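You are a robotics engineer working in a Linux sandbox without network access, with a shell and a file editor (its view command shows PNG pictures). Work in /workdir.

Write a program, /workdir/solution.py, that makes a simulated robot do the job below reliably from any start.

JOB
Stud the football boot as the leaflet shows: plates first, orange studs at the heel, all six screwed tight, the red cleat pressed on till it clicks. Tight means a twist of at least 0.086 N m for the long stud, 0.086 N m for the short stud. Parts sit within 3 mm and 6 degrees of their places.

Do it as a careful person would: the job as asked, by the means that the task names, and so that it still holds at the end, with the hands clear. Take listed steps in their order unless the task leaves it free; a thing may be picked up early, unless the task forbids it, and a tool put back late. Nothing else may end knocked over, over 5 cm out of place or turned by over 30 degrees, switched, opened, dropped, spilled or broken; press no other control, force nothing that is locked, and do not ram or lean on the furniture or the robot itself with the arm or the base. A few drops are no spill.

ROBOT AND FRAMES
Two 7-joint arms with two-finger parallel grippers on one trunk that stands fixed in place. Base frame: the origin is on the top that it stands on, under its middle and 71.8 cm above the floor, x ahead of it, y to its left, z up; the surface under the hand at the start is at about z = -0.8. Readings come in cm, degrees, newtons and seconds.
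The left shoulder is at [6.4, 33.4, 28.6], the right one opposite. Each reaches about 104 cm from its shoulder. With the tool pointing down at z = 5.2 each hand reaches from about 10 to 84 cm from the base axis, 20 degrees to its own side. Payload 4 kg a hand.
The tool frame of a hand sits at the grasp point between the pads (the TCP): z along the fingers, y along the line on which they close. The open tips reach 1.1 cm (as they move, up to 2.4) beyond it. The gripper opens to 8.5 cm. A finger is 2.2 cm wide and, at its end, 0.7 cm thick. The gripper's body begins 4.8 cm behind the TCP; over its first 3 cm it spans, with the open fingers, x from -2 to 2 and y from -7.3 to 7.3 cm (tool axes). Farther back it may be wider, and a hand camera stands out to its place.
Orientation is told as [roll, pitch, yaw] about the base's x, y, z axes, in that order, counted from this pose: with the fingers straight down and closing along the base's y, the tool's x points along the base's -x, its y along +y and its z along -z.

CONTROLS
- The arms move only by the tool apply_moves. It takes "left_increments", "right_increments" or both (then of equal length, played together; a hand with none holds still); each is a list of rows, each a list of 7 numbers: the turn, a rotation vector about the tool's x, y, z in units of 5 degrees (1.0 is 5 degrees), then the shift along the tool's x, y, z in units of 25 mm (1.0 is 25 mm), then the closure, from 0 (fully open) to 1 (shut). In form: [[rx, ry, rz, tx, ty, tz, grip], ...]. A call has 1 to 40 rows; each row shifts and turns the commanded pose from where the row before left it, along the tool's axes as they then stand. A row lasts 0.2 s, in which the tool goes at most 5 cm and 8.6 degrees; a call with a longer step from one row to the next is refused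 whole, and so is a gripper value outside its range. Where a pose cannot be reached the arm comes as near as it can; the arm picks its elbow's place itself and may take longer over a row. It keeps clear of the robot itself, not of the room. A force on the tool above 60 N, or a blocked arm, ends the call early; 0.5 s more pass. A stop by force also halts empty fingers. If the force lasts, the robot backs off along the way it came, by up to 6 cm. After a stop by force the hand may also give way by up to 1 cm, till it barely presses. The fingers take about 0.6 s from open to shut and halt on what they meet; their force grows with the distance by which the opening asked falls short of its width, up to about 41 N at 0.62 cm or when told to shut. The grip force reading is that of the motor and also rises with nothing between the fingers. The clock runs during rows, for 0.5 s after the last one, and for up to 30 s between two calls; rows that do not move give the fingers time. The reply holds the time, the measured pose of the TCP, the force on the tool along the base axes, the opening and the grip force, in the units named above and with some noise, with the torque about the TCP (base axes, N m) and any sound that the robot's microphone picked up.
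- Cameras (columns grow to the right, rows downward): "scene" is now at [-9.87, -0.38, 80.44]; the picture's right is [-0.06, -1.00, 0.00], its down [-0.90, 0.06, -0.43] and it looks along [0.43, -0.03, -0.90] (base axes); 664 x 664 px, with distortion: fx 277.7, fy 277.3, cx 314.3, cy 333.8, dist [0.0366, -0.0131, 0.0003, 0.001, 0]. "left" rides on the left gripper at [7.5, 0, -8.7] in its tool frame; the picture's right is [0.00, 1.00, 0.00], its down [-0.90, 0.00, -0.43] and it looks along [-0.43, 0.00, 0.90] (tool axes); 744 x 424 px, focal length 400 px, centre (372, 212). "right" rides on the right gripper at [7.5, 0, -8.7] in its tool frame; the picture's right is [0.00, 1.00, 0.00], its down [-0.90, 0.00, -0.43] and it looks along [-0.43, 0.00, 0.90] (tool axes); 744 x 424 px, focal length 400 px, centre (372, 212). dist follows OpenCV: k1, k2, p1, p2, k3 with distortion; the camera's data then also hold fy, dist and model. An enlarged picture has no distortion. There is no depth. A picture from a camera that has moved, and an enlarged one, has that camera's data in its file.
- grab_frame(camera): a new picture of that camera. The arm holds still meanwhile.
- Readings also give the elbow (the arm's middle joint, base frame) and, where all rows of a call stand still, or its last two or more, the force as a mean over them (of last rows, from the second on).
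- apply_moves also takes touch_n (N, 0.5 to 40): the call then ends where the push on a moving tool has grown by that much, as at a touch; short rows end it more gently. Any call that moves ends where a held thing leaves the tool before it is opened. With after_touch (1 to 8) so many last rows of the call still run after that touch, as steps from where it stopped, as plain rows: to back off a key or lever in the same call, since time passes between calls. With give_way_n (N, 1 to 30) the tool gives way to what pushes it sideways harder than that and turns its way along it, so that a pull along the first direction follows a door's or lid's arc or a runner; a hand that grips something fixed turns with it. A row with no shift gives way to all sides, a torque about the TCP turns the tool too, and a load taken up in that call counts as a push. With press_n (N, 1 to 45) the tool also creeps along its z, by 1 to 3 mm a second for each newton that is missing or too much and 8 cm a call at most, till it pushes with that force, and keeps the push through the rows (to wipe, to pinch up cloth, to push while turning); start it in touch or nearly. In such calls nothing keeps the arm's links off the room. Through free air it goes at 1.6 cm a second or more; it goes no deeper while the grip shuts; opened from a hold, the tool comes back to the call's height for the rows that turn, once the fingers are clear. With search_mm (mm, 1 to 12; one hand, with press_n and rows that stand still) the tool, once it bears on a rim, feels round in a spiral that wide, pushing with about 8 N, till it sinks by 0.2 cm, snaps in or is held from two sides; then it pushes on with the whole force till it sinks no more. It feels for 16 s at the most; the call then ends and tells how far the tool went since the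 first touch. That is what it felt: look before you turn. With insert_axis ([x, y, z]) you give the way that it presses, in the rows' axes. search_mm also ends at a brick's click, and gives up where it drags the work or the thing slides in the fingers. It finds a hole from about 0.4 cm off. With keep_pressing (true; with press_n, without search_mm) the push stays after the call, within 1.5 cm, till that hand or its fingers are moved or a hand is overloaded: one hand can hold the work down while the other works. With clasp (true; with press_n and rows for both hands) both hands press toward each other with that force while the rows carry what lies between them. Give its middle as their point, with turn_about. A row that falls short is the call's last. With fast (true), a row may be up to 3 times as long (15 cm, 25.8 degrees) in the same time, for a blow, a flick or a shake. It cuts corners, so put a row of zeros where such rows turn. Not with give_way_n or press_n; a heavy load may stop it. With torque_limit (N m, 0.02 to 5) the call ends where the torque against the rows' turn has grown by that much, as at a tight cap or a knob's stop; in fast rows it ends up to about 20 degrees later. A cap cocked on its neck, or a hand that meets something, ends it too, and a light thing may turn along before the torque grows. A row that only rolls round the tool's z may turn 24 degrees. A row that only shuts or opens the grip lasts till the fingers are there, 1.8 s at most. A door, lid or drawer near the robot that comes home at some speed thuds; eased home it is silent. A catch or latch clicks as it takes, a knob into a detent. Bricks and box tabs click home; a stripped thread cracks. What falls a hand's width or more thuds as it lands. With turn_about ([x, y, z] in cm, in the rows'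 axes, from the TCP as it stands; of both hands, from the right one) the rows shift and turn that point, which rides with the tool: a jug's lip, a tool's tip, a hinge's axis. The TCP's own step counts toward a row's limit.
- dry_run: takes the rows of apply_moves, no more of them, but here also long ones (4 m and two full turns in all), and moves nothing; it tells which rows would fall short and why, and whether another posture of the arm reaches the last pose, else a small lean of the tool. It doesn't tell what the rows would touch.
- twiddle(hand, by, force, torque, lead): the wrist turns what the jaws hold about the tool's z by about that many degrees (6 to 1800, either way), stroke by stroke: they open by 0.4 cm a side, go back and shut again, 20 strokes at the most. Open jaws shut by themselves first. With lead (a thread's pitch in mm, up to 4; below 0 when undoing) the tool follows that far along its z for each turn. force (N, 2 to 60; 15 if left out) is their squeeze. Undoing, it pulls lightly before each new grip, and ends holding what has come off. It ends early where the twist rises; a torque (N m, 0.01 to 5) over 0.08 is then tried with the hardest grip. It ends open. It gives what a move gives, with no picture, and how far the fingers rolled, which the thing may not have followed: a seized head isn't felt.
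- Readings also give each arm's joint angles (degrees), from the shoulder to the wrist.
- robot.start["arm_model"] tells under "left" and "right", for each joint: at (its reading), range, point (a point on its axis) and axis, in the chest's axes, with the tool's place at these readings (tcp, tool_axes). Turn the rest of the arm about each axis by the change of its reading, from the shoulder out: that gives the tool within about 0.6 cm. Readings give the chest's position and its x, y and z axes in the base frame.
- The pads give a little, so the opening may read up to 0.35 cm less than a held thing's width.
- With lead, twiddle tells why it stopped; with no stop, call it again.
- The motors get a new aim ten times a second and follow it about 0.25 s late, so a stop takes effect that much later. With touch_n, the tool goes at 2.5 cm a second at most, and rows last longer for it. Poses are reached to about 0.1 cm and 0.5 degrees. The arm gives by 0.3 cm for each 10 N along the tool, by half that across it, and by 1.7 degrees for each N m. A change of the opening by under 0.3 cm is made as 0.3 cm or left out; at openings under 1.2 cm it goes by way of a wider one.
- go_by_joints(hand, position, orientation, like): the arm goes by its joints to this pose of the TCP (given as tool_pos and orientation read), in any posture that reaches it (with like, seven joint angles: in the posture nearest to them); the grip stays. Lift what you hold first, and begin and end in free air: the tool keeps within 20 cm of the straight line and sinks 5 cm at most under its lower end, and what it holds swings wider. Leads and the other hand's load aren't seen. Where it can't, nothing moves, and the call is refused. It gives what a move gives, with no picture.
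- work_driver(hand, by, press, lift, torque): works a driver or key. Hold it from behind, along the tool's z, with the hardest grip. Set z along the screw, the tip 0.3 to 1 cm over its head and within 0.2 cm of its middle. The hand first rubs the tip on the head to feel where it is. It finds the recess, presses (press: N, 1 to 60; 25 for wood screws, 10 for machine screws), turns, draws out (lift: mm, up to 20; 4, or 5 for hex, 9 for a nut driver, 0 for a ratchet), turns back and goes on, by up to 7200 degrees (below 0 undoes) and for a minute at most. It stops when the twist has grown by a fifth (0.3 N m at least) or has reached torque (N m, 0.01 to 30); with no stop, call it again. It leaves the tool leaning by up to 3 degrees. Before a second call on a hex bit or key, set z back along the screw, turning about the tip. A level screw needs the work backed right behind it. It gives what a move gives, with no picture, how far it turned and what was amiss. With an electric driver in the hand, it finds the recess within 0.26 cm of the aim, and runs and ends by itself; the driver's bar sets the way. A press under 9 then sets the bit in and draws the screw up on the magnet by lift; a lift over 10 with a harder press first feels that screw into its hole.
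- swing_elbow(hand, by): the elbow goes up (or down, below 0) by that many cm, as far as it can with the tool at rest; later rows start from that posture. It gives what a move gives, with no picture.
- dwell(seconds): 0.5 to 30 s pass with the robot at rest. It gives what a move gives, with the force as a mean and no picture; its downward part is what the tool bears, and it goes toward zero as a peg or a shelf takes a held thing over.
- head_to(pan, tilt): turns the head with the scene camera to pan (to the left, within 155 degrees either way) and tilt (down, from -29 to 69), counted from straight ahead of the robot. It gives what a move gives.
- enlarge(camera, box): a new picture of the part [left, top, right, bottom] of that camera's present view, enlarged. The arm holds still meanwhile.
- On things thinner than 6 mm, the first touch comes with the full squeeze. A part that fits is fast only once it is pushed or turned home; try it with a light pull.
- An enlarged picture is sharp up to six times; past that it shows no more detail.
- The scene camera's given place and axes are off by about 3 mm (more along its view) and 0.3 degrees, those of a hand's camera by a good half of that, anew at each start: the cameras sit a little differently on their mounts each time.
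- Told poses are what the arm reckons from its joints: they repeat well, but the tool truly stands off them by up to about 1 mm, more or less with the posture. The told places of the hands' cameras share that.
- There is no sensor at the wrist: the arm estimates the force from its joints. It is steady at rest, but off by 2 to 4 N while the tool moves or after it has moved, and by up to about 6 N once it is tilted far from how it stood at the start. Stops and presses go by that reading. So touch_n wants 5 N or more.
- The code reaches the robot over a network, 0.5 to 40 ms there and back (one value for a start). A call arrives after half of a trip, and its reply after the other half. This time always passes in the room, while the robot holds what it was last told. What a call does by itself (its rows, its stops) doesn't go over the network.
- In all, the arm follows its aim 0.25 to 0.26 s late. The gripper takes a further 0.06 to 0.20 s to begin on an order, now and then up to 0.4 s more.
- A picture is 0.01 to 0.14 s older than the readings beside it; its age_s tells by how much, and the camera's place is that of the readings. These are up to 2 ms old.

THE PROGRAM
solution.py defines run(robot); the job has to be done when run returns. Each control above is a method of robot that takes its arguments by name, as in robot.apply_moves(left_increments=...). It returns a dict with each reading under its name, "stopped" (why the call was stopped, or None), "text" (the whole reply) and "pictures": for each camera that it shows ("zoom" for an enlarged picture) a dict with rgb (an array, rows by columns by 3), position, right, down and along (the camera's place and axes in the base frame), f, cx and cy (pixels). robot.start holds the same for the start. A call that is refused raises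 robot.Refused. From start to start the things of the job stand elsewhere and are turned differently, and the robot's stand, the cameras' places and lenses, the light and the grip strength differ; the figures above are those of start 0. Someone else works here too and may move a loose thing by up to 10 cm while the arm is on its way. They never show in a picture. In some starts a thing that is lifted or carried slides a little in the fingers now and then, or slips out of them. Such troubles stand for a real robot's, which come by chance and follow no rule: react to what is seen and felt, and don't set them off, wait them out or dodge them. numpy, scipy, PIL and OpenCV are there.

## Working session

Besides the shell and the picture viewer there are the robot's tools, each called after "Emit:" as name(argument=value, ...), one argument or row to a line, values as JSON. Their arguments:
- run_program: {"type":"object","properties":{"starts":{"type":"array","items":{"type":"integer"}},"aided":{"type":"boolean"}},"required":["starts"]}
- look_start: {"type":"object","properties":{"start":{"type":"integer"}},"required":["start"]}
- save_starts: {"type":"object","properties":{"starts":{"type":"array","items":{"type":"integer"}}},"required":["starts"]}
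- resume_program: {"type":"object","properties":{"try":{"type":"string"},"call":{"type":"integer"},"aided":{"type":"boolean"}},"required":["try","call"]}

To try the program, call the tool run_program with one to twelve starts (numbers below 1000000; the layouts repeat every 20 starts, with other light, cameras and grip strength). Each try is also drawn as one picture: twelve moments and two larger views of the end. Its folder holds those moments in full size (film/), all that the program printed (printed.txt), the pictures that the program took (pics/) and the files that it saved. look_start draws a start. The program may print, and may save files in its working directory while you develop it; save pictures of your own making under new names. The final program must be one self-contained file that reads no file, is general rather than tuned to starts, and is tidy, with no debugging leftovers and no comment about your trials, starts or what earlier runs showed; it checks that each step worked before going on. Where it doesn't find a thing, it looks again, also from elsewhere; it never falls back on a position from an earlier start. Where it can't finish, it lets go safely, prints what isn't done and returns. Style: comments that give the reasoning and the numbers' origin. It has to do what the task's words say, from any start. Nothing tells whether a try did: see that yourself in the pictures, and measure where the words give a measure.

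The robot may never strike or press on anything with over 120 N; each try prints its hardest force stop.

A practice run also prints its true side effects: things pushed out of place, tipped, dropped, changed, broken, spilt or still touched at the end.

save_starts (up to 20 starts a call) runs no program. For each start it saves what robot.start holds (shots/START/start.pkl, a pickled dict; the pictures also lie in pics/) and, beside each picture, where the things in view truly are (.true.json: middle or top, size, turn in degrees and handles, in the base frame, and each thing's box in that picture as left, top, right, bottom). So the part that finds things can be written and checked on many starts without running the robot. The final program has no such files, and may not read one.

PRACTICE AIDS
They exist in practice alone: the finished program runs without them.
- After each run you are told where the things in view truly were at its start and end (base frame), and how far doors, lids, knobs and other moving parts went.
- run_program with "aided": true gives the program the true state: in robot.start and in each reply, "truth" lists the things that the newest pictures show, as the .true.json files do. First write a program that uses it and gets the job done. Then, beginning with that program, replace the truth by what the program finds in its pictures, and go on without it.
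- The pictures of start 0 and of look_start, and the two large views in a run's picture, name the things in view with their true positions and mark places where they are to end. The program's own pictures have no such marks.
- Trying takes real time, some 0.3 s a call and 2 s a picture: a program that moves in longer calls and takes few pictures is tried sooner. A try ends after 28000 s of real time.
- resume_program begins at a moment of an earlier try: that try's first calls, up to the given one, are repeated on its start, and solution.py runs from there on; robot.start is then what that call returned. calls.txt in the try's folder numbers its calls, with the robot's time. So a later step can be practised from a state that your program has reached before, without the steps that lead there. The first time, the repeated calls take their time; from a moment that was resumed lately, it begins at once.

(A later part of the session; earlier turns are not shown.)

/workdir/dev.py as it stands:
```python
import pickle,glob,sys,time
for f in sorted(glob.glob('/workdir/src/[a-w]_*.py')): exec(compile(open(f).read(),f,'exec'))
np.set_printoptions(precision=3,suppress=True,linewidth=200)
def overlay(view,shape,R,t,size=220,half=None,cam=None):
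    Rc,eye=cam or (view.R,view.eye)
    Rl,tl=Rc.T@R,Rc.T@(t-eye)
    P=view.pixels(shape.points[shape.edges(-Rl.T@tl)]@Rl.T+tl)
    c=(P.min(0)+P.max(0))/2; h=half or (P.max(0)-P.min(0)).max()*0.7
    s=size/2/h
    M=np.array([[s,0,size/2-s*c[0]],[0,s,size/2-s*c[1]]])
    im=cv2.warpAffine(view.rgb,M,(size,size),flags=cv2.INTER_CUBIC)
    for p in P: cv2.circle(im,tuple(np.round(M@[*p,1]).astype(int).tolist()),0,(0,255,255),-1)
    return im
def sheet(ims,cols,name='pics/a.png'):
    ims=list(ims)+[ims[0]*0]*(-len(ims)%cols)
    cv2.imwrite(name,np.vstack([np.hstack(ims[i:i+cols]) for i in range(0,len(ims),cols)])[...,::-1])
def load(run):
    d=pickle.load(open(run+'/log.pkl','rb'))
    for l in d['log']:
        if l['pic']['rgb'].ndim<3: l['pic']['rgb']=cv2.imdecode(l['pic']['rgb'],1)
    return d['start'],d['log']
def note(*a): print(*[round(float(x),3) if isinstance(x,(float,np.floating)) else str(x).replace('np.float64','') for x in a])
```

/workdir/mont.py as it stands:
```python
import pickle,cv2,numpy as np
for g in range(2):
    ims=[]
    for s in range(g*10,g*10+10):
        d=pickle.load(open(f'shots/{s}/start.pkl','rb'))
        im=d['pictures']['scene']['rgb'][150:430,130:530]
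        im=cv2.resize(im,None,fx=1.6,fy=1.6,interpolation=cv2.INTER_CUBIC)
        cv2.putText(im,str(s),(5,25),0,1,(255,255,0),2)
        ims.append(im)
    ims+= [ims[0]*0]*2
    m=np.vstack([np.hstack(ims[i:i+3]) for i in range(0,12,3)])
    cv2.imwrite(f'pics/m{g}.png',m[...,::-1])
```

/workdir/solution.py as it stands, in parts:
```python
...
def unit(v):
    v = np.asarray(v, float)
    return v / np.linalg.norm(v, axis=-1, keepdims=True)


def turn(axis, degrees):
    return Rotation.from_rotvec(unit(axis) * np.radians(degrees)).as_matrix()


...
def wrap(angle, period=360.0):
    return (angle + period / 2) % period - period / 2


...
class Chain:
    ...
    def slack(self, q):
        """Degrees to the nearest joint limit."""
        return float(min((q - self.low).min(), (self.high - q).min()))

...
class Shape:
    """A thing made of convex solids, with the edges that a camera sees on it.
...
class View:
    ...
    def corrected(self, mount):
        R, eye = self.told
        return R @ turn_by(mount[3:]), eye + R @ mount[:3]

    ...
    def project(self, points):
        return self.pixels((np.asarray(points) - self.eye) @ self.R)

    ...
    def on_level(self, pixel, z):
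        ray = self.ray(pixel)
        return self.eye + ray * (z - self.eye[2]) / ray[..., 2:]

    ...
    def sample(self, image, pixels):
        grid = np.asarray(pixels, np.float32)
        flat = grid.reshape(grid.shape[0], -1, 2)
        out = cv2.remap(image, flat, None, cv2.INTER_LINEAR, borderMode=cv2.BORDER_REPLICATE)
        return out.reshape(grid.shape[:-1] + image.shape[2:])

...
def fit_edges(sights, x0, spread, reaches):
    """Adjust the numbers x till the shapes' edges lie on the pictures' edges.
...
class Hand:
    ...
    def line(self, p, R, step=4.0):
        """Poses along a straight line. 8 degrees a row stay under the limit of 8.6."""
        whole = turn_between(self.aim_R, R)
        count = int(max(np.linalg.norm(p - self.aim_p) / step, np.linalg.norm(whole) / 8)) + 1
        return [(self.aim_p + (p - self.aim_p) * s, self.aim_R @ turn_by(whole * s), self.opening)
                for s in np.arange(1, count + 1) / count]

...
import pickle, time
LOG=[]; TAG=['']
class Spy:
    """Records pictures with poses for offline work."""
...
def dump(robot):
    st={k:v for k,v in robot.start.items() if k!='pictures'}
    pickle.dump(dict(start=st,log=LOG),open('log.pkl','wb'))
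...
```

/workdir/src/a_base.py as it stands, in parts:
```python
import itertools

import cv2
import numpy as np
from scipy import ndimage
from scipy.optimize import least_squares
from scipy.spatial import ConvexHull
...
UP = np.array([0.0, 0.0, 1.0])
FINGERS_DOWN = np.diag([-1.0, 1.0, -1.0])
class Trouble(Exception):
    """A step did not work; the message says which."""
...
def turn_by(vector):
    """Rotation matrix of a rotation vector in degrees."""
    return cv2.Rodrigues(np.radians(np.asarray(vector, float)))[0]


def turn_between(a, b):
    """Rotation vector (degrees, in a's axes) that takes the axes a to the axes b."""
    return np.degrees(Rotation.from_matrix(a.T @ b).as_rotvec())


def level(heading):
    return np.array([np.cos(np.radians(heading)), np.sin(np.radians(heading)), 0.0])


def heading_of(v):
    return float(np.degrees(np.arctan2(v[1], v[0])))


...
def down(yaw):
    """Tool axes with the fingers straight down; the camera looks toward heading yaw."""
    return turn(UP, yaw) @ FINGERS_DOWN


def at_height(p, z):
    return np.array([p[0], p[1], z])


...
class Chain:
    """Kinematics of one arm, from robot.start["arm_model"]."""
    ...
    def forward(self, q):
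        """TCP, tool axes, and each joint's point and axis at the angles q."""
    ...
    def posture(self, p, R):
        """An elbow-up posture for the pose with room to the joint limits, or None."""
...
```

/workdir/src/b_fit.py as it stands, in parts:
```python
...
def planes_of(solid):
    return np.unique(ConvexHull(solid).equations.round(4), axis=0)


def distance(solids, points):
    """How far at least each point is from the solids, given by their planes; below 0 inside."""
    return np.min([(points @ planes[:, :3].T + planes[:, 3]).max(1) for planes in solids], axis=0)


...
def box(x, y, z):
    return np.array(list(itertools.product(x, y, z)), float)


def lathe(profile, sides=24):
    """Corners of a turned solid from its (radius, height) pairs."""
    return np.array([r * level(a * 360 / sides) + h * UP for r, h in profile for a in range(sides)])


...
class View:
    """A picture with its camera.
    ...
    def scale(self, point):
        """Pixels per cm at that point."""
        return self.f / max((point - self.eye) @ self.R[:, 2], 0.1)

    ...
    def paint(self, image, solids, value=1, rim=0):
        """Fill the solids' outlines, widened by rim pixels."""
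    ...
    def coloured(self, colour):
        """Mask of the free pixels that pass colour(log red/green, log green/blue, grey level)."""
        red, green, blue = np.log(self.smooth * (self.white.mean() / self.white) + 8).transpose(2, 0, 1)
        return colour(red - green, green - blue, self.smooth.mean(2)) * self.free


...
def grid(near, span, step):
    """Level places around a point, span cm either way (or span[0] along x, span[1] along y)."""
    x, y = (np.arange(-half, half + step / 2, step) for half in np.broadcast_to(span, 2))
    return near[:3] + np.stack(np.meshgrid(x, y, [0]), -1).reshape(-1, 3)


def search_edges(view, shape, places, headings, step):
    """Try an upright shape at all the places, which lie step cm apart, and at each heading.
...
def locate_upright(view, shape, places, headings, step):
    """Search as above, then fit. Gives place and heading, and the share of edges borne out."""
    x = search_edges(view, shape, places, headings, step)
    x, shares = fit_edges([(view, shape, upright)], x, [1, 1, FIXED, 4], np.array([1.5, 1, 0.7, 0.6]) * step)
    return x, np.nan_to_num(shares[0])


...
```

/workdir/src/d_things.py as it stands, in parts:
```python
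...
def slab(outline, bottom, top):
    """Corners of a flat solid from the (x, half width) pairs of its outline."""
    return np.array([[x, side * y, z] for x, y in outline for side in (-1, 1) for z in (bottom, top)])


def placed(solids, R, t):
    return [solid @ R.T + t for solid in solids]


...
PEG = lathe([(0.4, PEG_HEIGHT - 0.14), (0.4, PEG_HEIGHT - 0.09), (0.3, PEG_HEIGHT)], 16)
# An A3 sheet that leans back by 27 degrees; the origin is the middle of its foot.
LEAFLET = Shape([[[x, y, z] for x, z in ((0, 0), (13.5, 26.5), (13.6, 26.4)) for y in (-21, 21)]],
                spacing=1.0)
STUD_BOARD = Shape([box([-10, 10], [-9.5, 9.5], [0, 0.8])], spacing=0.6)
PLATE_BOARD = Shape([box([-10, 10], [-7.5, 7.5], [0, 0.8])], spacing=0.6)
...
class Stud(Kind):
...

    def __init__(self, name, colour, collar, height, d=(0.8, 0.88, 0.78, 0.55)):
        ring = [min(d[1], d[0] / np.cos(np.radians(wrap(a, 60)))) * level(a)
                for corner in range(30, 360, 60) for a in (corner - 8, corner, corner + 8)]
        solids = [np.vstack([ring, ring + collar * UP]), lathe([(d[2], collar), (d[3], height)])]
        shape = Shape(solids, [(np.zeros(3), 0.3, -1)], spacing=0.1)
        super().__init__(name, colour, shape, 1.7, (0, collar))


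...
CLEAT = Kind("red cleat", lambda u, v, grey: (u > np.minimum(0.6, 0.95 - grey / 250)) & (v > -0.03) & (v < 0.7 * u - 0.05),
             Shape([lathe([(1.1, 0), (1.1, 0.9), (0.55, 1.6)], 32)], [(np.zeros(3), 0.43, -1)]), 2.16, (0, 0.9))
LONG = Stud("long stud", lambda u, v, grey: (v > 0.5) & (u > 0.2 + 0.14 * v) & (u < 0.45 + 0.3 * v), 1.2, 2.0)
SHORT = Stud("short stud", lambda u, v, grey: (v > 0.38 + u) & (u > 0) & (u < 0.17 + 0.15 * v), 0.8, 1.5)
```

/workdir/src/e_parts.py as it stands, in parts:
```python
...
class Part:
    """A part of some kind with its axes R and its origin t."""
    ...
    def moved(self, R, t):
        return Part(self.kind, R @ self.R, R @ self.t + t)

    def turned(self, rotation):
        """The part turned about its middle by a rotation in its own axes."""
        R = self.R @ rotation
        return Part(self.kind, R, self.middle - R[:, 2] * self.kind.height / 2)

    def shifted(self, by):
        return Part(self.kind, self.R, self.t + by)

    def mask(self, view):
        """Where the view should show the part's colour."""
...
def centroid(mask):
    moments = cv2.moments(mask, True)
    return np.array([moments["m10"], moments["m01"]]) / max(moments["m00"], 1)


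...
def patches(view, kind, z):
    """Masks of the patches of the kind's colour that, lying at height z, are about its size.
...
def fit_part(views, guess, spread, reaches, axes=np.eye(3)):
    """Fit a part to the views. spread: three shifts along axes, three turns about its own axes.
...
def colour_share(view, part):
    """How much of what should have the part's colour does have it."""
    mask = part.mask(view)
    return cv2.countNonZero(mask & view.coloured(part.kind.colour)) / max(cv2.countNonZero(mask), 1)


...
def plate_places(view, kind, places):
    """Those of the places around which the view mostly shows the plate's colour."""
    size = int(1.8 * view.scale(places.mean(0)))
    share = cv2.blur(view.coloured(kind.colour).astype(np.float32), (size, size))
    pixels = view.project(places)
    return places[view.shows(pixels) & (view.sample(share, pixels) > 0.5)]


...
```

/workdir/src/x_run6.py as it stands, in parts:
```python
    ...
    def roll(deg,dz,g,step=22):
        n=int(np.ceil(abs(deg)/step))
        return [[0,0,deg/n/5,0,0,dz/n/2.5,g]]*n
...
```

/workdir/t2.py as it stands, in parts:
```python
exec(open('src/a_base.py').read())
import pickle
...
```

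```bash
cd /workdir && mkdir -p old && mv src/x_run*.py src/x_hand0.py t[1-68].py t1[0-2].py mont.py old/ 
cat > src/c_hand.py <<'E'


# ---------------------------------------------------------------- a hand

WIDE_OPEN = 8.5
TIP = 2.37      # the finger tips reach this far beyond the TCP at openings under 3 cm
CRUISE = 33.0   # at this TCP height the tips clear the leaflet, the tallest thing at 26.5 cm


def finger_solids(opening):
    """Pads, their backing and the linkage in the tool's frame, as the cameras show them."""
    h = opening / 2
    pad = np.vstack([box([-x, x], [h, h + 0.7], [z])
                     for x, z in ((0.8, TIP), (1.02, TIP - 0.1), (1.1, TIP - 0.3), (1.1, -1.2))])
    backing = box([-1.1, 1.1], [h, h + 1.4], [1.67, -1.2])
    linkage = np.vstack([box([-1.9, 1.9], [h, h + 2.7], [-1.2]), box([-2, 2], [0, 7], [-6.3, -8.2])])
    return [solid * [1, side, 1] for solid in (pad, backing, linkage) for side in (-1, 1)]


@functools.lru_cache(maxsize=None)
def hand_points(opening):
    """Points all over the hand, up to the wrist; the bulky pieces are taken 0.5 cm larger."""
    pieces = finger_solids(opening) + [
        lathe([(4.2, -7.5), (4.2, -13)], 12), lathe([(5.2, -13), (6.5, -37)], 12),
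        box([-5.7, 0], [-2.5, 2.5], [-8.4, -13]),       # the camera's clamp
        box([0, 11], [-3, 3], [-7.5, -12]),             # the camera
        box([0, 8.7], [-5, 5], [-13.3, -17.5])]         # the arm's own camera housing
    return np.vstack([surface_points(solid, spacing)
                      for solid, spacing in zip(pieces, [0.6] * 2 + [1.0] * 2 + [2.5] * 7)])


class Hand:
    """An arm with its gripper and camera.

    p and R are the measured pose; aim_p and aim_R the commanded one, from which rows go on.
    """

    def __init__(self, robot, name):
        self.robot, self.name = robot, name
        self.chain = Chain(robot.start["arm_model"][name], np.array(robot.start["chest position"]))
        self.foot = at_height(self.chain.points[0], 0)
        self.mount, self.white = np.zeros(6), np.ones(3)
        self.heard = []
        self.read(robot.start)
        self.aim_p, self.aim_R, self.opening = self.p, self.R, WIDE_OPEN

    def read(self, reply):
        def reading(key):
            return np.array(reply[f"{self.name}_{key}"], float)

        self.p, self.q = reading("tool_pos"), reading("joint angles")
        self.R = Rotation.from_euler("xyz", reading("orientation"), True).as_matrix() @ FINGERS_DOWN
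        self.gap, self.squeeze = float(reading("finger_gap")), float(reading("gripper_force"))
        self.force = reading("force")
        self.heard.append(reply["text"])

    def call(self, control, **arguments):
        """Use one of the robot's controls. Tells why it stopped early, if it did."""
        reply = control(**arguments)
        self.read(reply)
        if reply["stopped"]:
            self.aim_p, self.aim_R = self.p, self.R
        return reply["stopped"]

    def bearing(self, p):
        return heading_of(p - self.foot)

    def reach(self, p):
        return np.linalg.norm((p - self.foot)[:2])

    def play(self, poses, **options):
        """Go through (place, axes, opening) poses, one to a row."""
        for first in range(0, len(poses), 40):
            rows = []
            for p, R, opening in poses[first:first + 40]:
                rows.append(np.r_[turn_between(self.aim_R, R) / 5,
                                  self.aim_R.T @ (p - self.aim_p) / 2.5,
                                  np.clip(1 - opening / WIDE_OPEN, 0, 1)].tolist())
                self.aim_p, self.aim_R, self.opening = p, R, opening
            stopped = self.call(self.robot.apply_moves, **{self.name + "_increments": rows}, **options)
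            if stopped:
                return stopped
        return None

    def move(self, p, R=None, step=3.0, **options):
        """Go along a straight line. 8 degrees a row stay under the limit of 8.6."""
        whole = turn_between(self.aim_R, self.aim_R if R is None else R)
        count = int(max(np.linalg.norm(p - self.aim_p) / step, np.linalg.norm(whole) / 8)) + 1
        return self.play([(self.aim_p + (p - self.aim_p) * s, self.aim_R @ turn_by(whole * s), self.opening)
                          for s in np.r_[np.arange(1, count + 1) / count, 1]], **options)

    def rise(self, by):
        """Go straight up; a part that drops out of the fingers stops the call but not the rise."""
        goal = self.aim_p + by * UP
        if self.move(goal):
            self.move(goal)

    def settle(self, p, R):
        """Go to a pose and take out the millimetre that the joints' friction leaves."""
        self.move(p, R, step=1.0)
        for _ in range(5):
            miss = (p - self.p) * [1, 1, 0.6]
            if not 0.03 < np.linalg.norm(miss) < 0.5:
                break
            self.move(self.aim_p + 0.8 * miss)

    def trim(self):
        """Draw the reckoned aim toward the measured pose, so that no error adds up over the job."""
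        self.aim_p = self.aim_p + 0.3 * (self.p - self.aim_p)
        self.aim_R = self.aim_R @ turn_by(0.3 * turn_between(self.aim_R, self.R))

    def set_jaws(self, opening):
        self.play([(self.aim_p, self.aim_R, opening)] * 2)

    def feel(self, depth, force=7.0, step=0.15):
        """Go down by up to depth cm; True if something stops the tool on the way.

        The force reading jumps by some newtons when the joints turn round, so a stop
        counts as a touch only when a second push gets no farther.
        """
        goal, R, before = self.aim_p - depth * UP, self.aim_R, np.inf
        for _ in range(6):
            stopped = self.move(goal, R, step, touch_n=force)
            if not stopped:
                return False
            if "row's line" in stopped:
                self.aim_p, self.aim_R = at_height(goal, self.p[2]), R
            if before - self.p[2] < 0.04:
                break
            before, step = self.p[2], min(step, 0.1)
        return True

    def route(self, start, p, R, goal):
        """Poses on an arc round the arm's foot, turning as an even run of the joints to goal would."""
        q = self.q
        trims = [turn_between(self.chain.forward(a)[1], b) for a, b in ((q, self.aim_R), (goal, R))]
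        first, last = (np.array([self.reach(v), self.bearing(v), v[2]]) for v in (start, p))

        def pose(s):
            reach, bearing, z = first + s * (last - first)
            axes = self.chain.forward(q + s * (goal - q))[1] @ turn_by((1 - s) * trims[0] + s * trims[1])
            return self.foot + reach * level(bearing) + z * UP, axes, self.opening

        tenths = [pose(s) for s in np.linspace(0, 1, 11)]
        rows = 10 * max(max(np.linalg.norm(b[0] - a[0]) / 4, np.linalg.norm(turn_between(a[1], b[1])) / 7.5)
                        for a, b in zip(tenths, tenths[1:]))
        # Where a joint has to go faster than 9 degrees a row, the arm helps out by swinging its elbow.
        count = int(max(rows, np.abs(goal - q).max() / 9)) + 1
        return [pose(s) for s in np.r_[np.arange(1, count + 1) / count, 1]]

    def by_joints(self, p, R, goal):
        """Change the arm's posture; the tool may sink by 5 cm on the way, so it goes higher first."""
        self.rise(max(CRUISE + 5 - self.aim_p[2], 0))
        p = at_height(p, max(p[2], CRUISE + 5))
        angles = Rotation.from_matrix(R @ FINGERS_DOWN).as_euler("xyz", True)
        with contextlib.suppress(self.robot.Refused):
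            if not self.call(self.robot.go_by_joints, hand=self.name, position=p.tolist(),
                             orientation=angles.tolist(), like=goal.tolist()):
                self.aim_p, self.aim_R = p, R

    def raise_elbow(self):
        """Rolling the tool makes the elbow creep sideways; swing it back to the top."""
        if 25 < abs(self.q[2]) < 100:
            with contextlib.suppress(self.robot.Refused):
                self.call(self.robot.swing_elbow, hand=self.name, by=15)

    def travel(self, p, R):
        """Rise to the height of p, then go across to it through free air."""
        goal = self.chain.posture(p, R)
        if goal is None:
            raise Trouble(f"the {self.name} hand cannot reach {np.round(p, 1)}")
        stuck = False
        for _ in range(3):
            if p[2] - self.aim_p[2] > 0.5:
                self.rise(p[2] - self.aim_p[2])
            self.raise_elbow()
            if stuck or abs(goal[2] - self.q[2]) > 60 or goal[5] * self.q[5] < 0:
                self.by_joints(p, R, goal)
            stopped = self.play(self.route(self.aim_p, p, R, goal))
            if np.linalg.norm(self.p - p) < 1 and np.linalg.norm(turn_between(self.R, R)) < 3:
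                return self.trim()
            self.aim_p, self.aim_R, stuck = self.p, self.R, not stopped
        raise Trouble(f"the {self.name} hand did not get to {np.round(p, 1)}")

    def park(self):
        """Wait at the arm's own side, clear of the other arm and of the head camera's view."""
        side = np.sign(self.foot[1])
        place = self.foot + 30 * level(60 * side) + 38 * UP
        if np.linalg.norm(self.aim_p - place) > 1:
            # Of two ways to turn the hand, take the one that leaves its last joint on the same side.
            self.travel(place, down(60 * side + 180 + 60 * self.roll_sense() * np.sign(self.q[6])))

    def roll_sense(self):
        """+1 if the last joint's reading grows with the yaw of a tool that points down."""
        return -np.sign(self.chain.axes[6] @ self.chain.tool[:, 2])

    def look(self, at=None, across=None):
        """A picture from the hand's camera, enlarged to show `across` cm around the point `at`."""
        if at is None:
            picture = self.robot.grab_frame(camera=self.name)["pictures"][self.name]
        else:
            # The camera's place, axes, focal length and picture size are those of the robot's data.
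            x, y, z = self.R.T @ (at - self.p) - CAMERA
            depth = 0.903 * z - 0.43 * x
            middle = 400 * np.array([y, -0.903 * x - 0.43 * z]) / depth + [372, 212]
            half = np.array([372, 212]) * np.clip(400 * across / depth / 424, 1 / 6, 0.95)
            middle = np.clip(middle, half, [744, 424] - half)
            window = np.round(np.r_[middle - half, middle + half]).astype(int).tolist()
            picture = self.robot.enlarge(camera=self.name, box=window)["pictures"]["zoom"]
        view = View(picture, self.mount, self.white)
        # Wide open, the fingers draw back by 1.3 cm.
        back = 1.3 * (self.gap / WIDE_OPEN) ** 3 * self.R[:, 2]
        view.paint(view.free, placed(finger_solids(self.gap), self.R, self.p - back), 0, 0.1 * view.scale(self.p))
        return view


def looking_at(point, yaw, z):
    """Pose at height z from which the camera, 25.5 degrees off the fingers, has the point in its middle."""
    R = down(yaw)
    eye = point + (z - CAMERA[2] - point[2]) * (UP - 0.477 * level(yaw))
    return eye - R @ CAMERA, R
E
python - <<'E'
import re
def sub(f,a,b):
    s=open(f).read(); assert a in s,(f,a); open(f,'w').write(s.replace(a,b))
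sub('src/c_hand.py','\n\n\ndef finger_solids','\nCAMERA = np.array([7.5, 0, -8.7])\n\n\ndef finger_solids')
sub('src/a_base.py','import itertools\n','import contextlib\nimport functools\nimport itertools\n')
sub('src/a_base.py','from scipy import ndimage\n','')
sub('src/b_fit.py','''def lathe(''','''def surface_points(solid, spacing):
    """The corners of a solid, and points about spacing apart on its faces."""
    points = []
    for triangle in solid[ConvexHull(solid).simplices]:
        n = int(2 * np.linalg.norm(triangle - np.roll(triangle, 1, 0), axis=1).max() / spacing) + 1
        points += [np.array([i, j, n - i - j]) @ triangle / n for i in range(n + 1) for j in range(n + 1 - i)]
    points = np.array(points)
    return np.vstack([solid, points[np.unique(points // spacing, axis=0, return_index=True)[1]]])


def lathe(''')
f='src/d_things.py'
sub(f,'leans back by 27 degrees','leans back by 29 degrees')
sub(f,'((0, 0), (13.5, 26.5), (13.6, 26.4))','((0, 0), (14.8, 26.4), (14.9, 26.3))')
sub(f,', d=(0.8, 0.88, 0.78, 0.55))',')')
sub(f,'min(d[1], d[0] /','min(0.9, 0.83 /')
sub(f,'lathe([(d[2], collar), (d[3], height)])','lathe([(0.8, collar), (0.53, height)])')
sub(f,'(1.1, 0.9), (0.55, 1.6)], 32)], [(np.zeros(3), 0.43, -1)]), 2.16, (0, 0.9))','(1.1, 0.85), (0.55, 1.6)], 32)], [(np.zeros(3), 0.42, -1)]), 2.16, (0, 0.85))')
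sub(f,', 0.8, 1.5)',', 0.84, 1.5)')
E
grep -h -o "out of reach[^\"']*" runs/*/printed.txt | sort | uniq -c | head -3; grep -h -o "stopped in row[^\"']*" runs/006_start0/printed.txt | head -2; python -c "
exec(open('dev.py').read())
print(hand_points(2.5).shape)
s=pickle.load(open('shots/1/start.pkl','rb'))
print(s['text'][:1500])
class Rb: start=s
for n in('left','right'):
    h=Hand(Rb,n);print(h.roll_sense(),h.q,[h.chain.posture(np.array([30,0,30.]),down(y)) for y in(170,190)])
"
```

```text
      1 out of reach, approached as far as the arm can
      1 out of reach, approached as far as the arm can: row 7 (row 7: the arm would meet the robot
stopped in row 8 (right hand): the force on the tool changed by as much as was asked; the commanded pose now lies on the row
stopped in row 8 (right hand): the force on the tool changed by as much as was asked; the commanded pose now lies on the row
(752, 3)
clock: 0.0
left_tool_pos: [53.87, 6.77, 35.3]
left_orientation: [0.0, 0.1, 0.1]
left_force: [-0.2, -0.1, 0.0]
left_wrist_torque: [-0.01, -0.02, -0.02]
left_finger_gap: 8.51
left_gripper_force: 0.1
left_joint angles: [18.8, 35.4, -22.7, 50.9, 13.0, 95.7, 143.6]
left_elbow: [29.08, 25.8, 62.99]
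right_tool_pos: [45.31, -43.02, 35.86]
right_orientation: [0.0, 0.0, 0.1]
right_force: [0.0, -0.1, 0.0]
right_wrist_torque: [0.02, 0.01, 0.01]
right_finger_gap: 8.51
right_gripper_force: 0.0
right_joint angles: [35.0, 22.0, 73.5, 84.1, -21.1, 89.4, -142.5]
right_elbow: [20.01, -24.41, 67.39]
chest position: [0.01, -0.0, 28.6]
chest axes: [[1.0, 0.0005, 0.0], [-0.0005, 1.0, 0.0], [0.0, 0.0, 1.0]]
head pan, tilt: [-5.5, 64.1]
-1.0 [ 18.8  35.4 -22.7  50.9  13.   95.7 143.6] [array([ 53.805,  14.457,   0.   ,  91.044,  -0.012,  74.497, -43.797]), array([ 53.806,  14.46 ,   0.   ,  91.042,  -0.009,  74.498, -63.801])]
1.0 [  35.    22.    73.5   84.1  -21.1   89.4 -142.5] [array([ 53.792,  14.443,   0.   ,  91.045,  -0.001,  74.505, -63.789]), array([ 53.787,  14.443,   0.   ,  91.043,  -0.003,  74.506, -43.782])]
```

```bash
cd /workdir && cat > sub.py <<'E'
def sub(f,a,b):
    import glob
    f=glob.glob('/workdir/src/'+f+'_*.py')[0] if len(f)==1 else f
    s=open(f).read(); assert s.count(a)==1,(f,a,s.count(a)); open(f,'w').write(s.replace(a,b))
def cut(f,a,z,b):
    """replace from a up to (not including) z"""
    import glob
    f=glob.glob('/workdir/src/'+f+'_*.py')[0]
    s=open(f).read(); i=s.index(a); j=s.index(z,i+1) if z else len(s); open(f,'w').write(s[:i]+b+s[j:])
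E
python - <<'E'
from sub import *
cut('c','            # Of two ways to turn','    def look(','            self.travel(place, down(self.easy_yaw(place)))\n\n')
sub('c','''    def reach(self, p):''','''    def easy_yaw(self, p, near=None):
        """The yaw at p with the last joint in mid-range, or the nearest to it of near and its opposite."""
        middle = self.bearing(p) + 180
        return middle if near is None else middle + wrap(near - middle, 180)

    def reach(self, p):''')
E
cat > src/f_scene.py <<'E'


# ---------------------------------------------------------------- the table and what is on it

WORK_MIDDLE, WORK_SPAN = np.array([32.0, 0, 0]), (24, 50)   # what the hands can reach, either way
ARCH = np.array([-3.8, 0, 0])   # a stretch of the sole that stays bare


class Site:
    """The place of one part in the boot's frame. filled: the part is there; done: it is also fast."""

    def __init__(self, name, kind, at, plate=None):
        self.name, self.kind, self.at, self.plate = name, kind, np.array(at, float), plate
        self.part = Part(kind, np.eye(3), self.at)
        self.filled = self.done = False
        self.turned = 0.0


def leaflet_sites():
    """The leaflet's steps in its order: the plates, the cleat, the long studs, the short ones."""
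    sites = [Site(plate.name, plate, (plate.x, 0, 0)) for plate in (GREEN, BLUE, BLACK)]
    sites.append(Site(CLEAT.name, CLEAT, (0, 0, 0)))
    for stud, plate in ((LONG, BLACK), (SHORT, BLUE), (SHORT, GREEN)):
        sites += [Site(f"{which} {stud.name} on the {plate.name}", stud,
                       (plate.x, side * plate.half, PLATE_THICKNESS), plate)
                  for which, side in (("first", -1), ("second", 1))]
    return sites


class Scene:
    """Where the boot, the leaflet, the two boards and the loose parts were last seen."""

    def __init__(self, robot):
        self.robot, self.sites = robot, leaflet_sites()
        self.table = -0.5       # near the robot's own stand, until a finger has felt the sole
        self.places = {}        # shape: x, y, z, heading
        self.loose = []         # (kind, spot) of the patches of colour that may be parts
        self.false = []         # (kind, spot) of those that were something else when seen from near
        self.mount, self.white, self.head, self.views = np.zeros(6), None, None, []

    @property
    def boot(self):
        return self.places[SOLE]

    def pose(self, shape):
        return turn(UP, self.places[shape][3]), self.places[shape][:3]

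    def on_boot(self, points):
        R, t = self.pose(SOLE)
        return points @ R.T + t

    def fitted(self):
        return [site.part for site in self.sites if site.filled]

    def pins(self):
        """As much of the posts and the peg as is still bare."""
        pins = [PEG] + [POST + [site.at[0], site.at[1], 0] for site in self.sites if site.plate]
        for part in self.fitted():
            if isinstance(part.kind, Plate):
                pins = [np.maximum(pin, [-99, -99, PLATE_THICKNESS]) if abs(pin[0, 0] - part.t[0]) < 1 else pin
                        for pin in pins]
            else:
                pins = [pin for pin in pins if np.linalg.norm(pin[0] - part.t) > 1.5]
        return pins

    def set_sole(self, z):
        change = z - SOLE_HEIGHT - self.table
        self.table += change
        self.places = {shape: x + [0, 0, change, 0] for shape, x in self.places.items()}

    def white_in(self, view):
        """The colour in which the view shows the white sole."""
        pixels = view.project(self.on_boot(box(np.arange(-5, 3.0), [-1, 1], [0])))
        return np.median(view.sample(view.smooth, pixels), axis=0)

    def turn_head(self, pan, tilt):
        self.robot.head_to(pan=pan, tilt=tilt)
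        self.head = View(self.robot.grab_frame(camera="scene")["pictures"]["scene"])

    def look(self, at, across):
        middle, half = self.head.project(at), across / 2 * self.head.scale(at)
        middle = np.clip(middle, half, len(self.head.free) - half)
        window = np.round(np.r_[middle - half, middle + half]).astype(int).tolist()
        picture = self.robot.enlarge(camera="scene", box=window)["pictures"]["zoom"]
        return View(picture, self.mount, np.ones(3) if self.white is None else self.white)

    def find(self, view, shape, headings, step=0.7):
        """Look for a large thing where it last was, then everywhere. Tells whether it was found."""
        z = self.table + (SOLE_HEIGHT if shape is SOLE else 0)
        searches = [(grid(at_height(WORK_MIDDLE, z), WORK_SPAN, step), headings)]
        if shape in self.places:
            last = self.places[shape]
            searches.insert(0, (grid(last, 2 * step, step), last[3] + np.array([-3, 0, 3])))
        best, most = None, 0
        for places, angles in searches:
            x, share = locate_upright(view, shape, places, angles, step)
            if share > most:
                best, most = x, share
            # The sole's outline is modelled more roughly than the straight edges of the others.
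            if most > (0.5 if shape is SOLE else 0.68):
                break
        note("find", len(shape.points), best, most)  #DEV
        if most > 0.4:
            self.places[shape] = best
        return most > 0.4

    def survey(self):
        """Look over the table with the head; the arms must be out of the way."""
        large = {SOLE: range(0, 360, 4), LEAFLET: range(-60, 61, 2),
                 STUD_BOARD: range(0, 180, 3), PLATE_BOARD: range(0, 180, 3)}
        for pan, tilt in ((0, 62), (-20, 52), (20, 68)):
            if pan or self.head is None:
                self.turn_head(pan, tilt)
            view = self.look(WORK_MIDDLE + [4, 0, 0], 118)
            for shape in list(large):
                if self.find(view, shape, large[shape]):
                    del large[shape]
                    view.paint(view.free, placed(shape.solids, *self.pose(shape)), 0, 2)
            if not large:
                break
        if SOLE in large:
            raise Trouble("the boot is not to be seen")
        if self.white is None:
            self.white = self.white_in(view)
        self.views = [self.look(WORK_MIDDLE + [0, y, 0], 58) for y in (-23, 23)]
        self.loose = []
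        for view in self.views:
            self.spot_parts(view)

    def spot_parts(self, view):
        """Add what may be loose parts. The leaflet's drawings, the blue boot and fitted parts are none."""
        boot = self.pose(SOLE)
        covered = view.paint(np.zeros_like(view.free), placed(BOOT_BODY[:1], *boot))
        if LEAFLET in self.places:
            view.paint(covered, placed([LEAFLET_PRINT], *self.pose(LEAFLET)))
        view.paint(covered, placed(SOLE.solids, *boot), 0)
        for part in self.fitted():
            view.paint(covered, placed(part.solids, *boot), 1, 0.5 * view.scale(boot[1]))
        view.free &= 1 - covered
        for kind in dict.fromkeys(site.kind for site in self.sites if not site.filled):
            pixels = [centroid(mask) for mask in patches(view, kind, self.table)]
            if kind is BLACK:
                pixels = self.dark_plates(view)
            for pixel in pixels:
                spot = self.spot_at(view, pixel, kind)
                known = [at for other, at in self.loose + self.false if other is kind]
                if (np.abs(spot - WORK_MIDDLE)[:2] < np.add(WORK_SPAN, 8)).all() \
                        and all(np.linalg.norm((spot - at)[:2]) > 1.4 * kind.radius for at in known):
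                    self.loose.append((kind, spot))

    def dark_plates(self, view):
        """The table's glare has the black plate's colour too, so that one is told by its outline."""
        rows, columns = view.free.shape
        middle = view.on_level([columns / 2, rows / 2], self.table + 1.5)
        places = plate_places(view, BLACK, grid(middle, 30, 0.25))
        for kind, spot in self.false:
            if kind is BLACK:
                places = places[np.linalg.norm(places - view.on_level(view.project(spot), middle[2]), axis=1) > 4]
        if len(places) == 0:
            return []
        return [view.project(search_edges(view, BLACK.shape, places, range(0, 180, 6), 0.25)[:3] + 0.4 * UP)]

    def spot_at(self, view, pixel, kind):
        """Where a part seen at that pixel has its middle: on the sole, on a board or on the table."""
        for shape in (SOLE, STUD_BOARD, PLATE_BOARD):
            if shape in self.places:
                R, t = self.pose(shape)
                top = shape.corners[:, 2].max()
                lift = BLOCK_HEIGHT if shape is PLATE_BOARD and isinstance(kind, Plate) else 0
                spot = view.on_level(pixel, t[2] + top + lift + 0.5)
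                if distance(shape.planes, at_height((spot - t) @ R, top)[None])[0] < 0.01:
                    return spot
        return view.on_level(pixel, self.table + 0.7)

    def likely_spots(self, kind):
        """The spots that may be parts of that kind, those nearest to their board first."""
        home = self.places.get(PLATE_BOARD if isinstance(kind, Plate) else STUD_BOARD, self.boot)[:3]
        return sorted((spot for other, spot in self.loose if other is kind),
                      key=lambda spot: np.linalg.norm(spot - home))

    def single_out(self, spot, part):
        """Take a measured part off the list of things in the way.

        The head's camera is off by some millimetres, but by the same for the part as for its
        surroundings: shifting those along tells how much room there truly is beside it.
        """
        self.loose = [(kind, at) for kind, at in self.loose
                      if at is not spot and np.linalg.norm((at - part.middle)[:2]) > part.kind.radius + 0.3]
        view = max(self.views, key=lambda view: cv2.countNonZero(part.mask(view)))
        seen = view.coloured(part.kind.colour) & view.paint(np.zeros_like(view.free), part.solids, 1, view.scale(spot))
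        expected = part.mask(view)
        if part.kind is BLACK or not 0.4 < cv2.countNonZero(seen) / (cv2.countNonZero(expected) + 1) < 1.6:
            return
        shift = view.on_level(centroid(expected), part.middle[2]) - view.on_level(centroid(seen), part.middle[2])
        note("head shift", shift)  #DEV
        self.places = {shape: x if shape is SOLE else x + np.r_[shift, 0] for shape, x in self.places.items()}
        self.loose = [(kind, at + shift) for kind, at in self.loose]

    def pin_boot(self, view):
        """Fix the boot's place from near: by its whole look, then finely by the bare posts."""
        pins, last = self.pins(), self.boot
        whole = Shape(SOLE.solids[:2] + pins + [s for part in self.fitted() for s in part.solids], spacing=0.25)
        x = search_edges(view, whole, grid(last, 1.5, 0.15), last[3] + np.arange(-4, 5), 0.15)
        marks = Shape(pins, spacing=0.08) if pins else whole
        x = search_edges(view, marks, grid(x, 0.3, 0.06), x[3] + np.arange(-1, 1.1, 0.5), 0.06)
        x, shares = fit_edges([(view, marks, upright)], x, [0.3, 0.3, FIXED, 0.7], [0.12, 0.08, 0.06, 0.06])
        note("pin", x, x - last, shares)  #DEV
        if shares[0] > 0.35:
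            self.places[SOLE] = x
        return shares[0] > 0.35

    def obstacles(self):
        return Obstacles(self)
E
cat > src/g_plan.py <<'E'


# ---------------------------------------------------------------- planning grasps

class Obstacles:
    """What a hand has to keep clear of. It may come close to the floors, on which the parts lie."""

    def __init__(self, scene):
        self.table = scene.table
        boards = [placed([shape.solids[0] * [1.01, 1.01, 1]], *scene.pose(shape))[0]
                  for shape in (STUD_BOARD, PLATE_BOARD) if shape in scene.places]
        boot = placed(BOOT_BODY + [solid for part in scene.fitted() for solid in part.solids]
                      + [bounds(pin) for pin in scene.pins()], *scene.pose(SOLE))
        things = [bounds(solid) if len(solid) > 40 else solid for solid in boot]
        if LEAFLET in scene.places:
            things += placed([LEAFLET_BODY], *scene.pose(LEAFLET))
        things += [lathe([(kind.radius + 0.2, -0.5), (kind.radius + 0.2, kind.height - 0.3)], 8) + spot
                   for kind, spot in scene.loose]
        self.floors, self.things = ([planes_of(solid) for solid in solids] for solids in (boards, things))

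    def room(self, p, R, opening, lifts=(0,)):
        """The hand's least distance from the floors and from the things, at the pose and above it."""
        points = hand_points(opening) @ R.T + p
        floor = min([points[:, 2].min() - self.table] + [distance([planes], points).min() for planes in self.floors])
        room = np.inf
        for lift in lifts:
            if min(floor, room) > 0:
                room = min(room, distance(self.things, points + lift * UP).min())
        return floor, room

    def in_sight(self, spot, eye):
        line = spot + np.outer(np.arange(3, 30, 0.5), unit(eye - spot))
        return distance(self.things, line).min() > 1.2


def bounds(solid):
    return box(*zip(solid.min(0), solid.max(0)))


WAY_DOWN = (0, 2, 4, 7, 10, 14, 19)     # heights at which a hand's way down to a pose is checked
# Leaning so that the camera goes low, the hand meets the table at 47 degrees; the other way at 69.
LEAN_LIMITS = (-40, 60)


class Hold:
    """A way to hold a part: the tool's pose in its frame, before any spin about the part's axis.

    The fingers lean by `lean` about the closing line; their tips reach `depth` past the middle
    of the band that they press, which lies `offset` beside the pads' middle. Only a straight
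    hold puts a part on the boot. With any other it is set down first, turned to `rest`:
    0 for standing, or +-90 for lying where the hand cannot lean far enough to stand it up.
    """

    def __init__(self, kind, lean, offset, depth, straight=False):
        self.lean, self.straight = lean, straight
        self.R = turn([0, 1, 0], lean) @ FINGERS_DOWN
        self.t = np.mean(kind.band) * UP + self.R @ [offset, 0, depth - TIP]
        band = (box(np.linspace(-0.33, 0.33, 5), [0], np.linspace(*kind.band, 9)) - self.t) @ self.R
        # The pads' corners are rounded by 0.32 cm; 0.07 cm are left for errors.
        inside = np.hypot(np.maximum(abs(band[:, 0]) - 0.78, 0), np.maximum(band[:, 2] - TIP + 0.32, 0)) < 0.25
        covered = inside.mean() * np.ptp(kind.band)
        self.worth = -np.inf if covered < 0.25 else 20 if straight else -np.inf
        for rest in () if straight or covered < 0.25 else (0, 90, -90):
            set_lean = np.clip(wrap(lean - rest), *LEAN_LIMITS)
            tipping = abs(wrap(lean - rest - set_lean))
            up = turn([0, 1, 0], set_lean - lean)[2]
            pads = placed(finger_solids(kind.width), self.R, self.t)
            drop = max((kind.shape.corners @ up).min() - (np.vstack(pads) @ up).min() + 0.1, 0)
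            # A part falls over from about 45 degrees; let go within 30, it comes to stand.
            worth = ((0 if rest else 8) + 8 * min(covered, 0.55) - tipping / 6 - 5 * drop
                     - abs(set_lean) / 60 - abs(offset))
            if tipping <= 30 and drop < 0.45 and worth > self.worth:
                self.worth, self.rest, self.set_lean, self.drop = worth, rest, set_lean, drop


@functools.lru_cache(maxsize=None)
def holds_of(kind):
    """The usable holds, best first. The straight one has the tips 0.2 cm above the band's foot."""
    holds = [Hold(kind, 0, 0, np.ptp(kind.band) / 2 - 0.2, straight=True)]
    holds += [Hold(kind, lean, offset, depth) for lean in range(-180, 180, 10)
              for offset in (0, -0.4, 0.4, -0.7, 0.7) for depth in (0.55, 0.35, 0.2, 0.05)]
    return sorted((hold for hold in holds if hold.worth > -np.inf), key=lambda hold: -hold.worth)


class Grasp:
    """A hold on a part as it lies, spun about the part's axis, with the jaws at some opening."""

    def __init__(self, part, hold, spin, opening):
        self.part, self.hold, self.opening, self.hand = part, hold, opening, None
        frame = part.R
        if not isinstance(part.kind, Plate):
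            # Count the spin from a level closing line, which meets a lying stud's flats squarely.
            y = unit(np.cross(UP, frame[:, 2])) if part.tilt > 1 and part.tilt < 179 else frame[:, 1]
            frame = np.c_[np.cross(y, frame[:, 2]), y, frame[:, 2]]
        frame = frame @ turn(UP, spin)
        self.p, self.R = part.t + frame @ hold.t, frame @ hold.R


def plan_grasp(obstacles, part, hands, liking=lambda hand, grasp: 0):
    """The best grasp that one of the hands (the first preferred) can get at, or None."""
    best, most = None, -np.inf
    spins = (0, 180) if isinstance(part.kind, Plate) else range(0, 360, 15)
    postures = {}
    for hold in holds_of(part.kind):
        if hold.worth <= most:
            break
        for spin, play in itertools.product(spins, (1.0, 0.55)):
            grasp = Grasp(part, hold, spin, part.kind.width + play)
            lean = np.degrees(np.arccos(np.clip(-grasp.R[2, 2], -1, 1)))
            worth = hold.worth - lean / 60 - 2 * abs(grasp.R[2, 1]) - 3 * (1 - play)
            if lean > 62 or abs(grasp.R[2, 1]) > 0.6 or worth <= most:
                continue
            floor, room = obstacles.room(grasp.p, grasp.R, grasp.opening, WAY_DOWN)
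            if floor < 0.06 or room < 0.1:
                continue
            worth -= 15 * max(0.15 - floor, 0) + max(2 - room, 0) + 8 * max(0.5 - room, 0)
            for rank, hand in enumerate(hands):
                if worth - 2 * rank <= most:
                    continue
                key = hand.name, hold.lean, spin
                if key not in postures:
                    postures[key] = posture_above(hand, grasp.p, grasp.R)
                if postures[key] is not None:
                    total = worth - 2 * rank - strain(hand, postures[key]) + liking(hand, grasp)
                    if total > most:
                        best, most, grasp.hand, grasp.worth = grasp, total, hand, total
    return best


def posture_above(hand, p, R):
    """The posture for a pose, if the arm can also come straight down to it from cruising height."""
    low = hand.chain.posture(p, R)
    high = None if low is None else hand.chain.posture(at_height(p, CRUISE), R)
    return low if high is not None and np.abs(high - low).max() < 100 and low[5] * high[5] > 0 else None


def strain(hand, q):
    """A mark against postures near the joints' limits, or with the elbow or wrist turned aside."""
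    return max(12 - hand.chain.slack(q), 0) / 4 + abs(q[2]) / 30 + abs(q[4]) / 150 + abs(q[6]) / 400


def plan_set_down(scene, obstacles, grasp, hands):
    """The tool's pose that sets the held part down where it can be taken better, or None."""
    hand, hold, kind = grasp.hand, grasp.hold, grasp.part.kind
    set_lean, rest, drop = (0, 0, 0) if hold.straight else (hold.set_lean, hold.rest, hold.drop)
    spots = grid(at_height(WORK_MIDDLE, scene.table), (12, 30), 3)
    if STUD_BOARD in scene.places:
        spots = placed([grid(STUD_BOARD.corners.max(0) * UP, 6, 2)], *scene.pose(STUD_BOARD))[0]
    space = distance(obstacles.things, spots + UP)
    options = []
    for i in np.argsort(-space)[:16]:
        for heading in range(0, 360, 20):
            axes = turn(UP, heading) @ turn([0, 1, 0], set_lean - hold.lean)
            part = Part(kind, axes, np.zeros(3))
            part = part.shifted(spots[i] - at_height(part.middle, np.vstack(part.solids)[:, 2].min() - drop))
            p, R = part.t + axes @ hold.t, axes @ hold.R
            floor, room = obstacles.room(p, R, kind.width + 1.5, WAY_DOWN)
            q = posture_above(hand, p, R) if floor > 0 and min(room, space[i] - kind.radius) > 0.7 else None
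            if q is not None:
                resting = part.turned(turn([0, 1, 0], hold.lean - set_lean - rest))
                resting = resting.shifted((spots[i][2] - np.vstack(resting.solids)[:, 2].min()) * UP)
                options.append((min(room, 3) + min(space[i], 4) / 2 - strain(hand, q), p, R, resting))
    best, most = None, -np.inf
    for worth, p, R, resting in sorted(options, key=lambda option: -option[0])[:12 if rest else 3]:
        then = plan_grasp(obstacles, resting, hands)
        if then and worth + then.worth > most:
            best, most = (p, R), worth + then.worth
    return best
E
python - <<'E'
from sub import *
sub('d','''# An A3 sheet''','''# Under the sole: the upper, the stand's column and its base.
BOOT_BODY = [np.vstack([slab([(-11.2, 1.5), (-9, 3), (5, 4.5), (10.5, 4.3), (13.7, 1.8)], -3.5, -0.1),
                        slab([(-10, 2.5), (0, 2.5)], -9, -8)]),
             box([-8.8, -3.2], [-2.8, 2.8], [-SOLE_HEIGHT, -8]),
             box([-9, 11], [-6, 6], [-SOLE_HEIGHT, 1.2 - SOLE_HEIGHT])]
# An A3 sheet''')
sub('d','''STUD_BOARD =''','''LEAFLET_PRINT = np.array([[x, y, z] for x, z in ((1.1, 2), (14.8, 26.4)) for y in (-21, 21)])
LEAFLET_BODY = np.vstack([LEAFLET.corners, box([19.3], [-21, 21], [0])])
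BLOCK_HEIGHT = 1.2      # the plates lie ready on blocks on their board
STUD_BOARD =''')
E
cat > src/h_job.py <<'E'


# ---------------------------------------------------------------- the job

HOVER = 2.8     # held this far above its post, a part does not hide the post from the hand's camera
PITCH = 0.08    # of the studs' M5 thread
THREAD = 0.5    # a stud slips over its post till it is this far above the plate; the rest is thread


class Job:
    def __init__(self, robot):
        self.robot = robot
        self.hands = [Hand(robot, "right"), Hand(robot, "left")]
        self.scene = Scene(robot)
        self.grasp = None       # the grasp in force, if a hand holds a part

    # ------------------------------------------------------------ getting about

    def park(self, but=None):
        for hand in sorted(self.hands, key=lambda hand: hand.aim_p[2]):
            if hand is not but:
                hand.park()

    def go(self, hand, p, R):
        """Go to a pose from above. The way across is the lowest clear one, so nothing can fall far."""
        self.park(but=hand)
        obstacles = self.scene.obstacles()
        hanging = 0.5 if self.grasp is None else self.grasp.part.kind.radius
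        for z in (9, 22, 25, 28, CRUISE):
            z = max(z, p[2], hand.aim_p[2])
            goal = hand.chain.posture(at_height(p, z), R)
            if z >= CRUISE or goal is not None and all(
                    min(obstacles.room(*pose)) > 1 + min(hanging, 1.5)
                    for pose in hand.route(at_height(hand.aim_p, z), at_height(p, z), R, goal)):
                break
        hand.travel(at_height(p, min(z, max(p[2], CRUISE))), R)
        if hand.aim_p[2] - p[2] > 0.2:
            hand.move(p, R)
        if np.linalg.norm(hand.p - p) > 0.6:
            raise Trouble(f"the {hand.name} hand was stopped on its way")

    def survey(self):
        self.park()
        self.scene.survey()

    def hands_for(self, spot):
        """The hands, the handier first: pointing down, they reach from 24 to 73 cm from their feet."""
        return sorted(self.hands, key=lambda hand: hand.reach(spot) + 100 * (hand.reach(spot) < 25.5))

    # ------------------------------------------------------------ the boot

    def find_boot(self, hand):
        scene = self.scene
        middle = scene.boot[:3]
        self.go(hand, *looking_at(middle, hand.easy_yaw(middle, scene.boot[3] + 90), CRUISE + 3))
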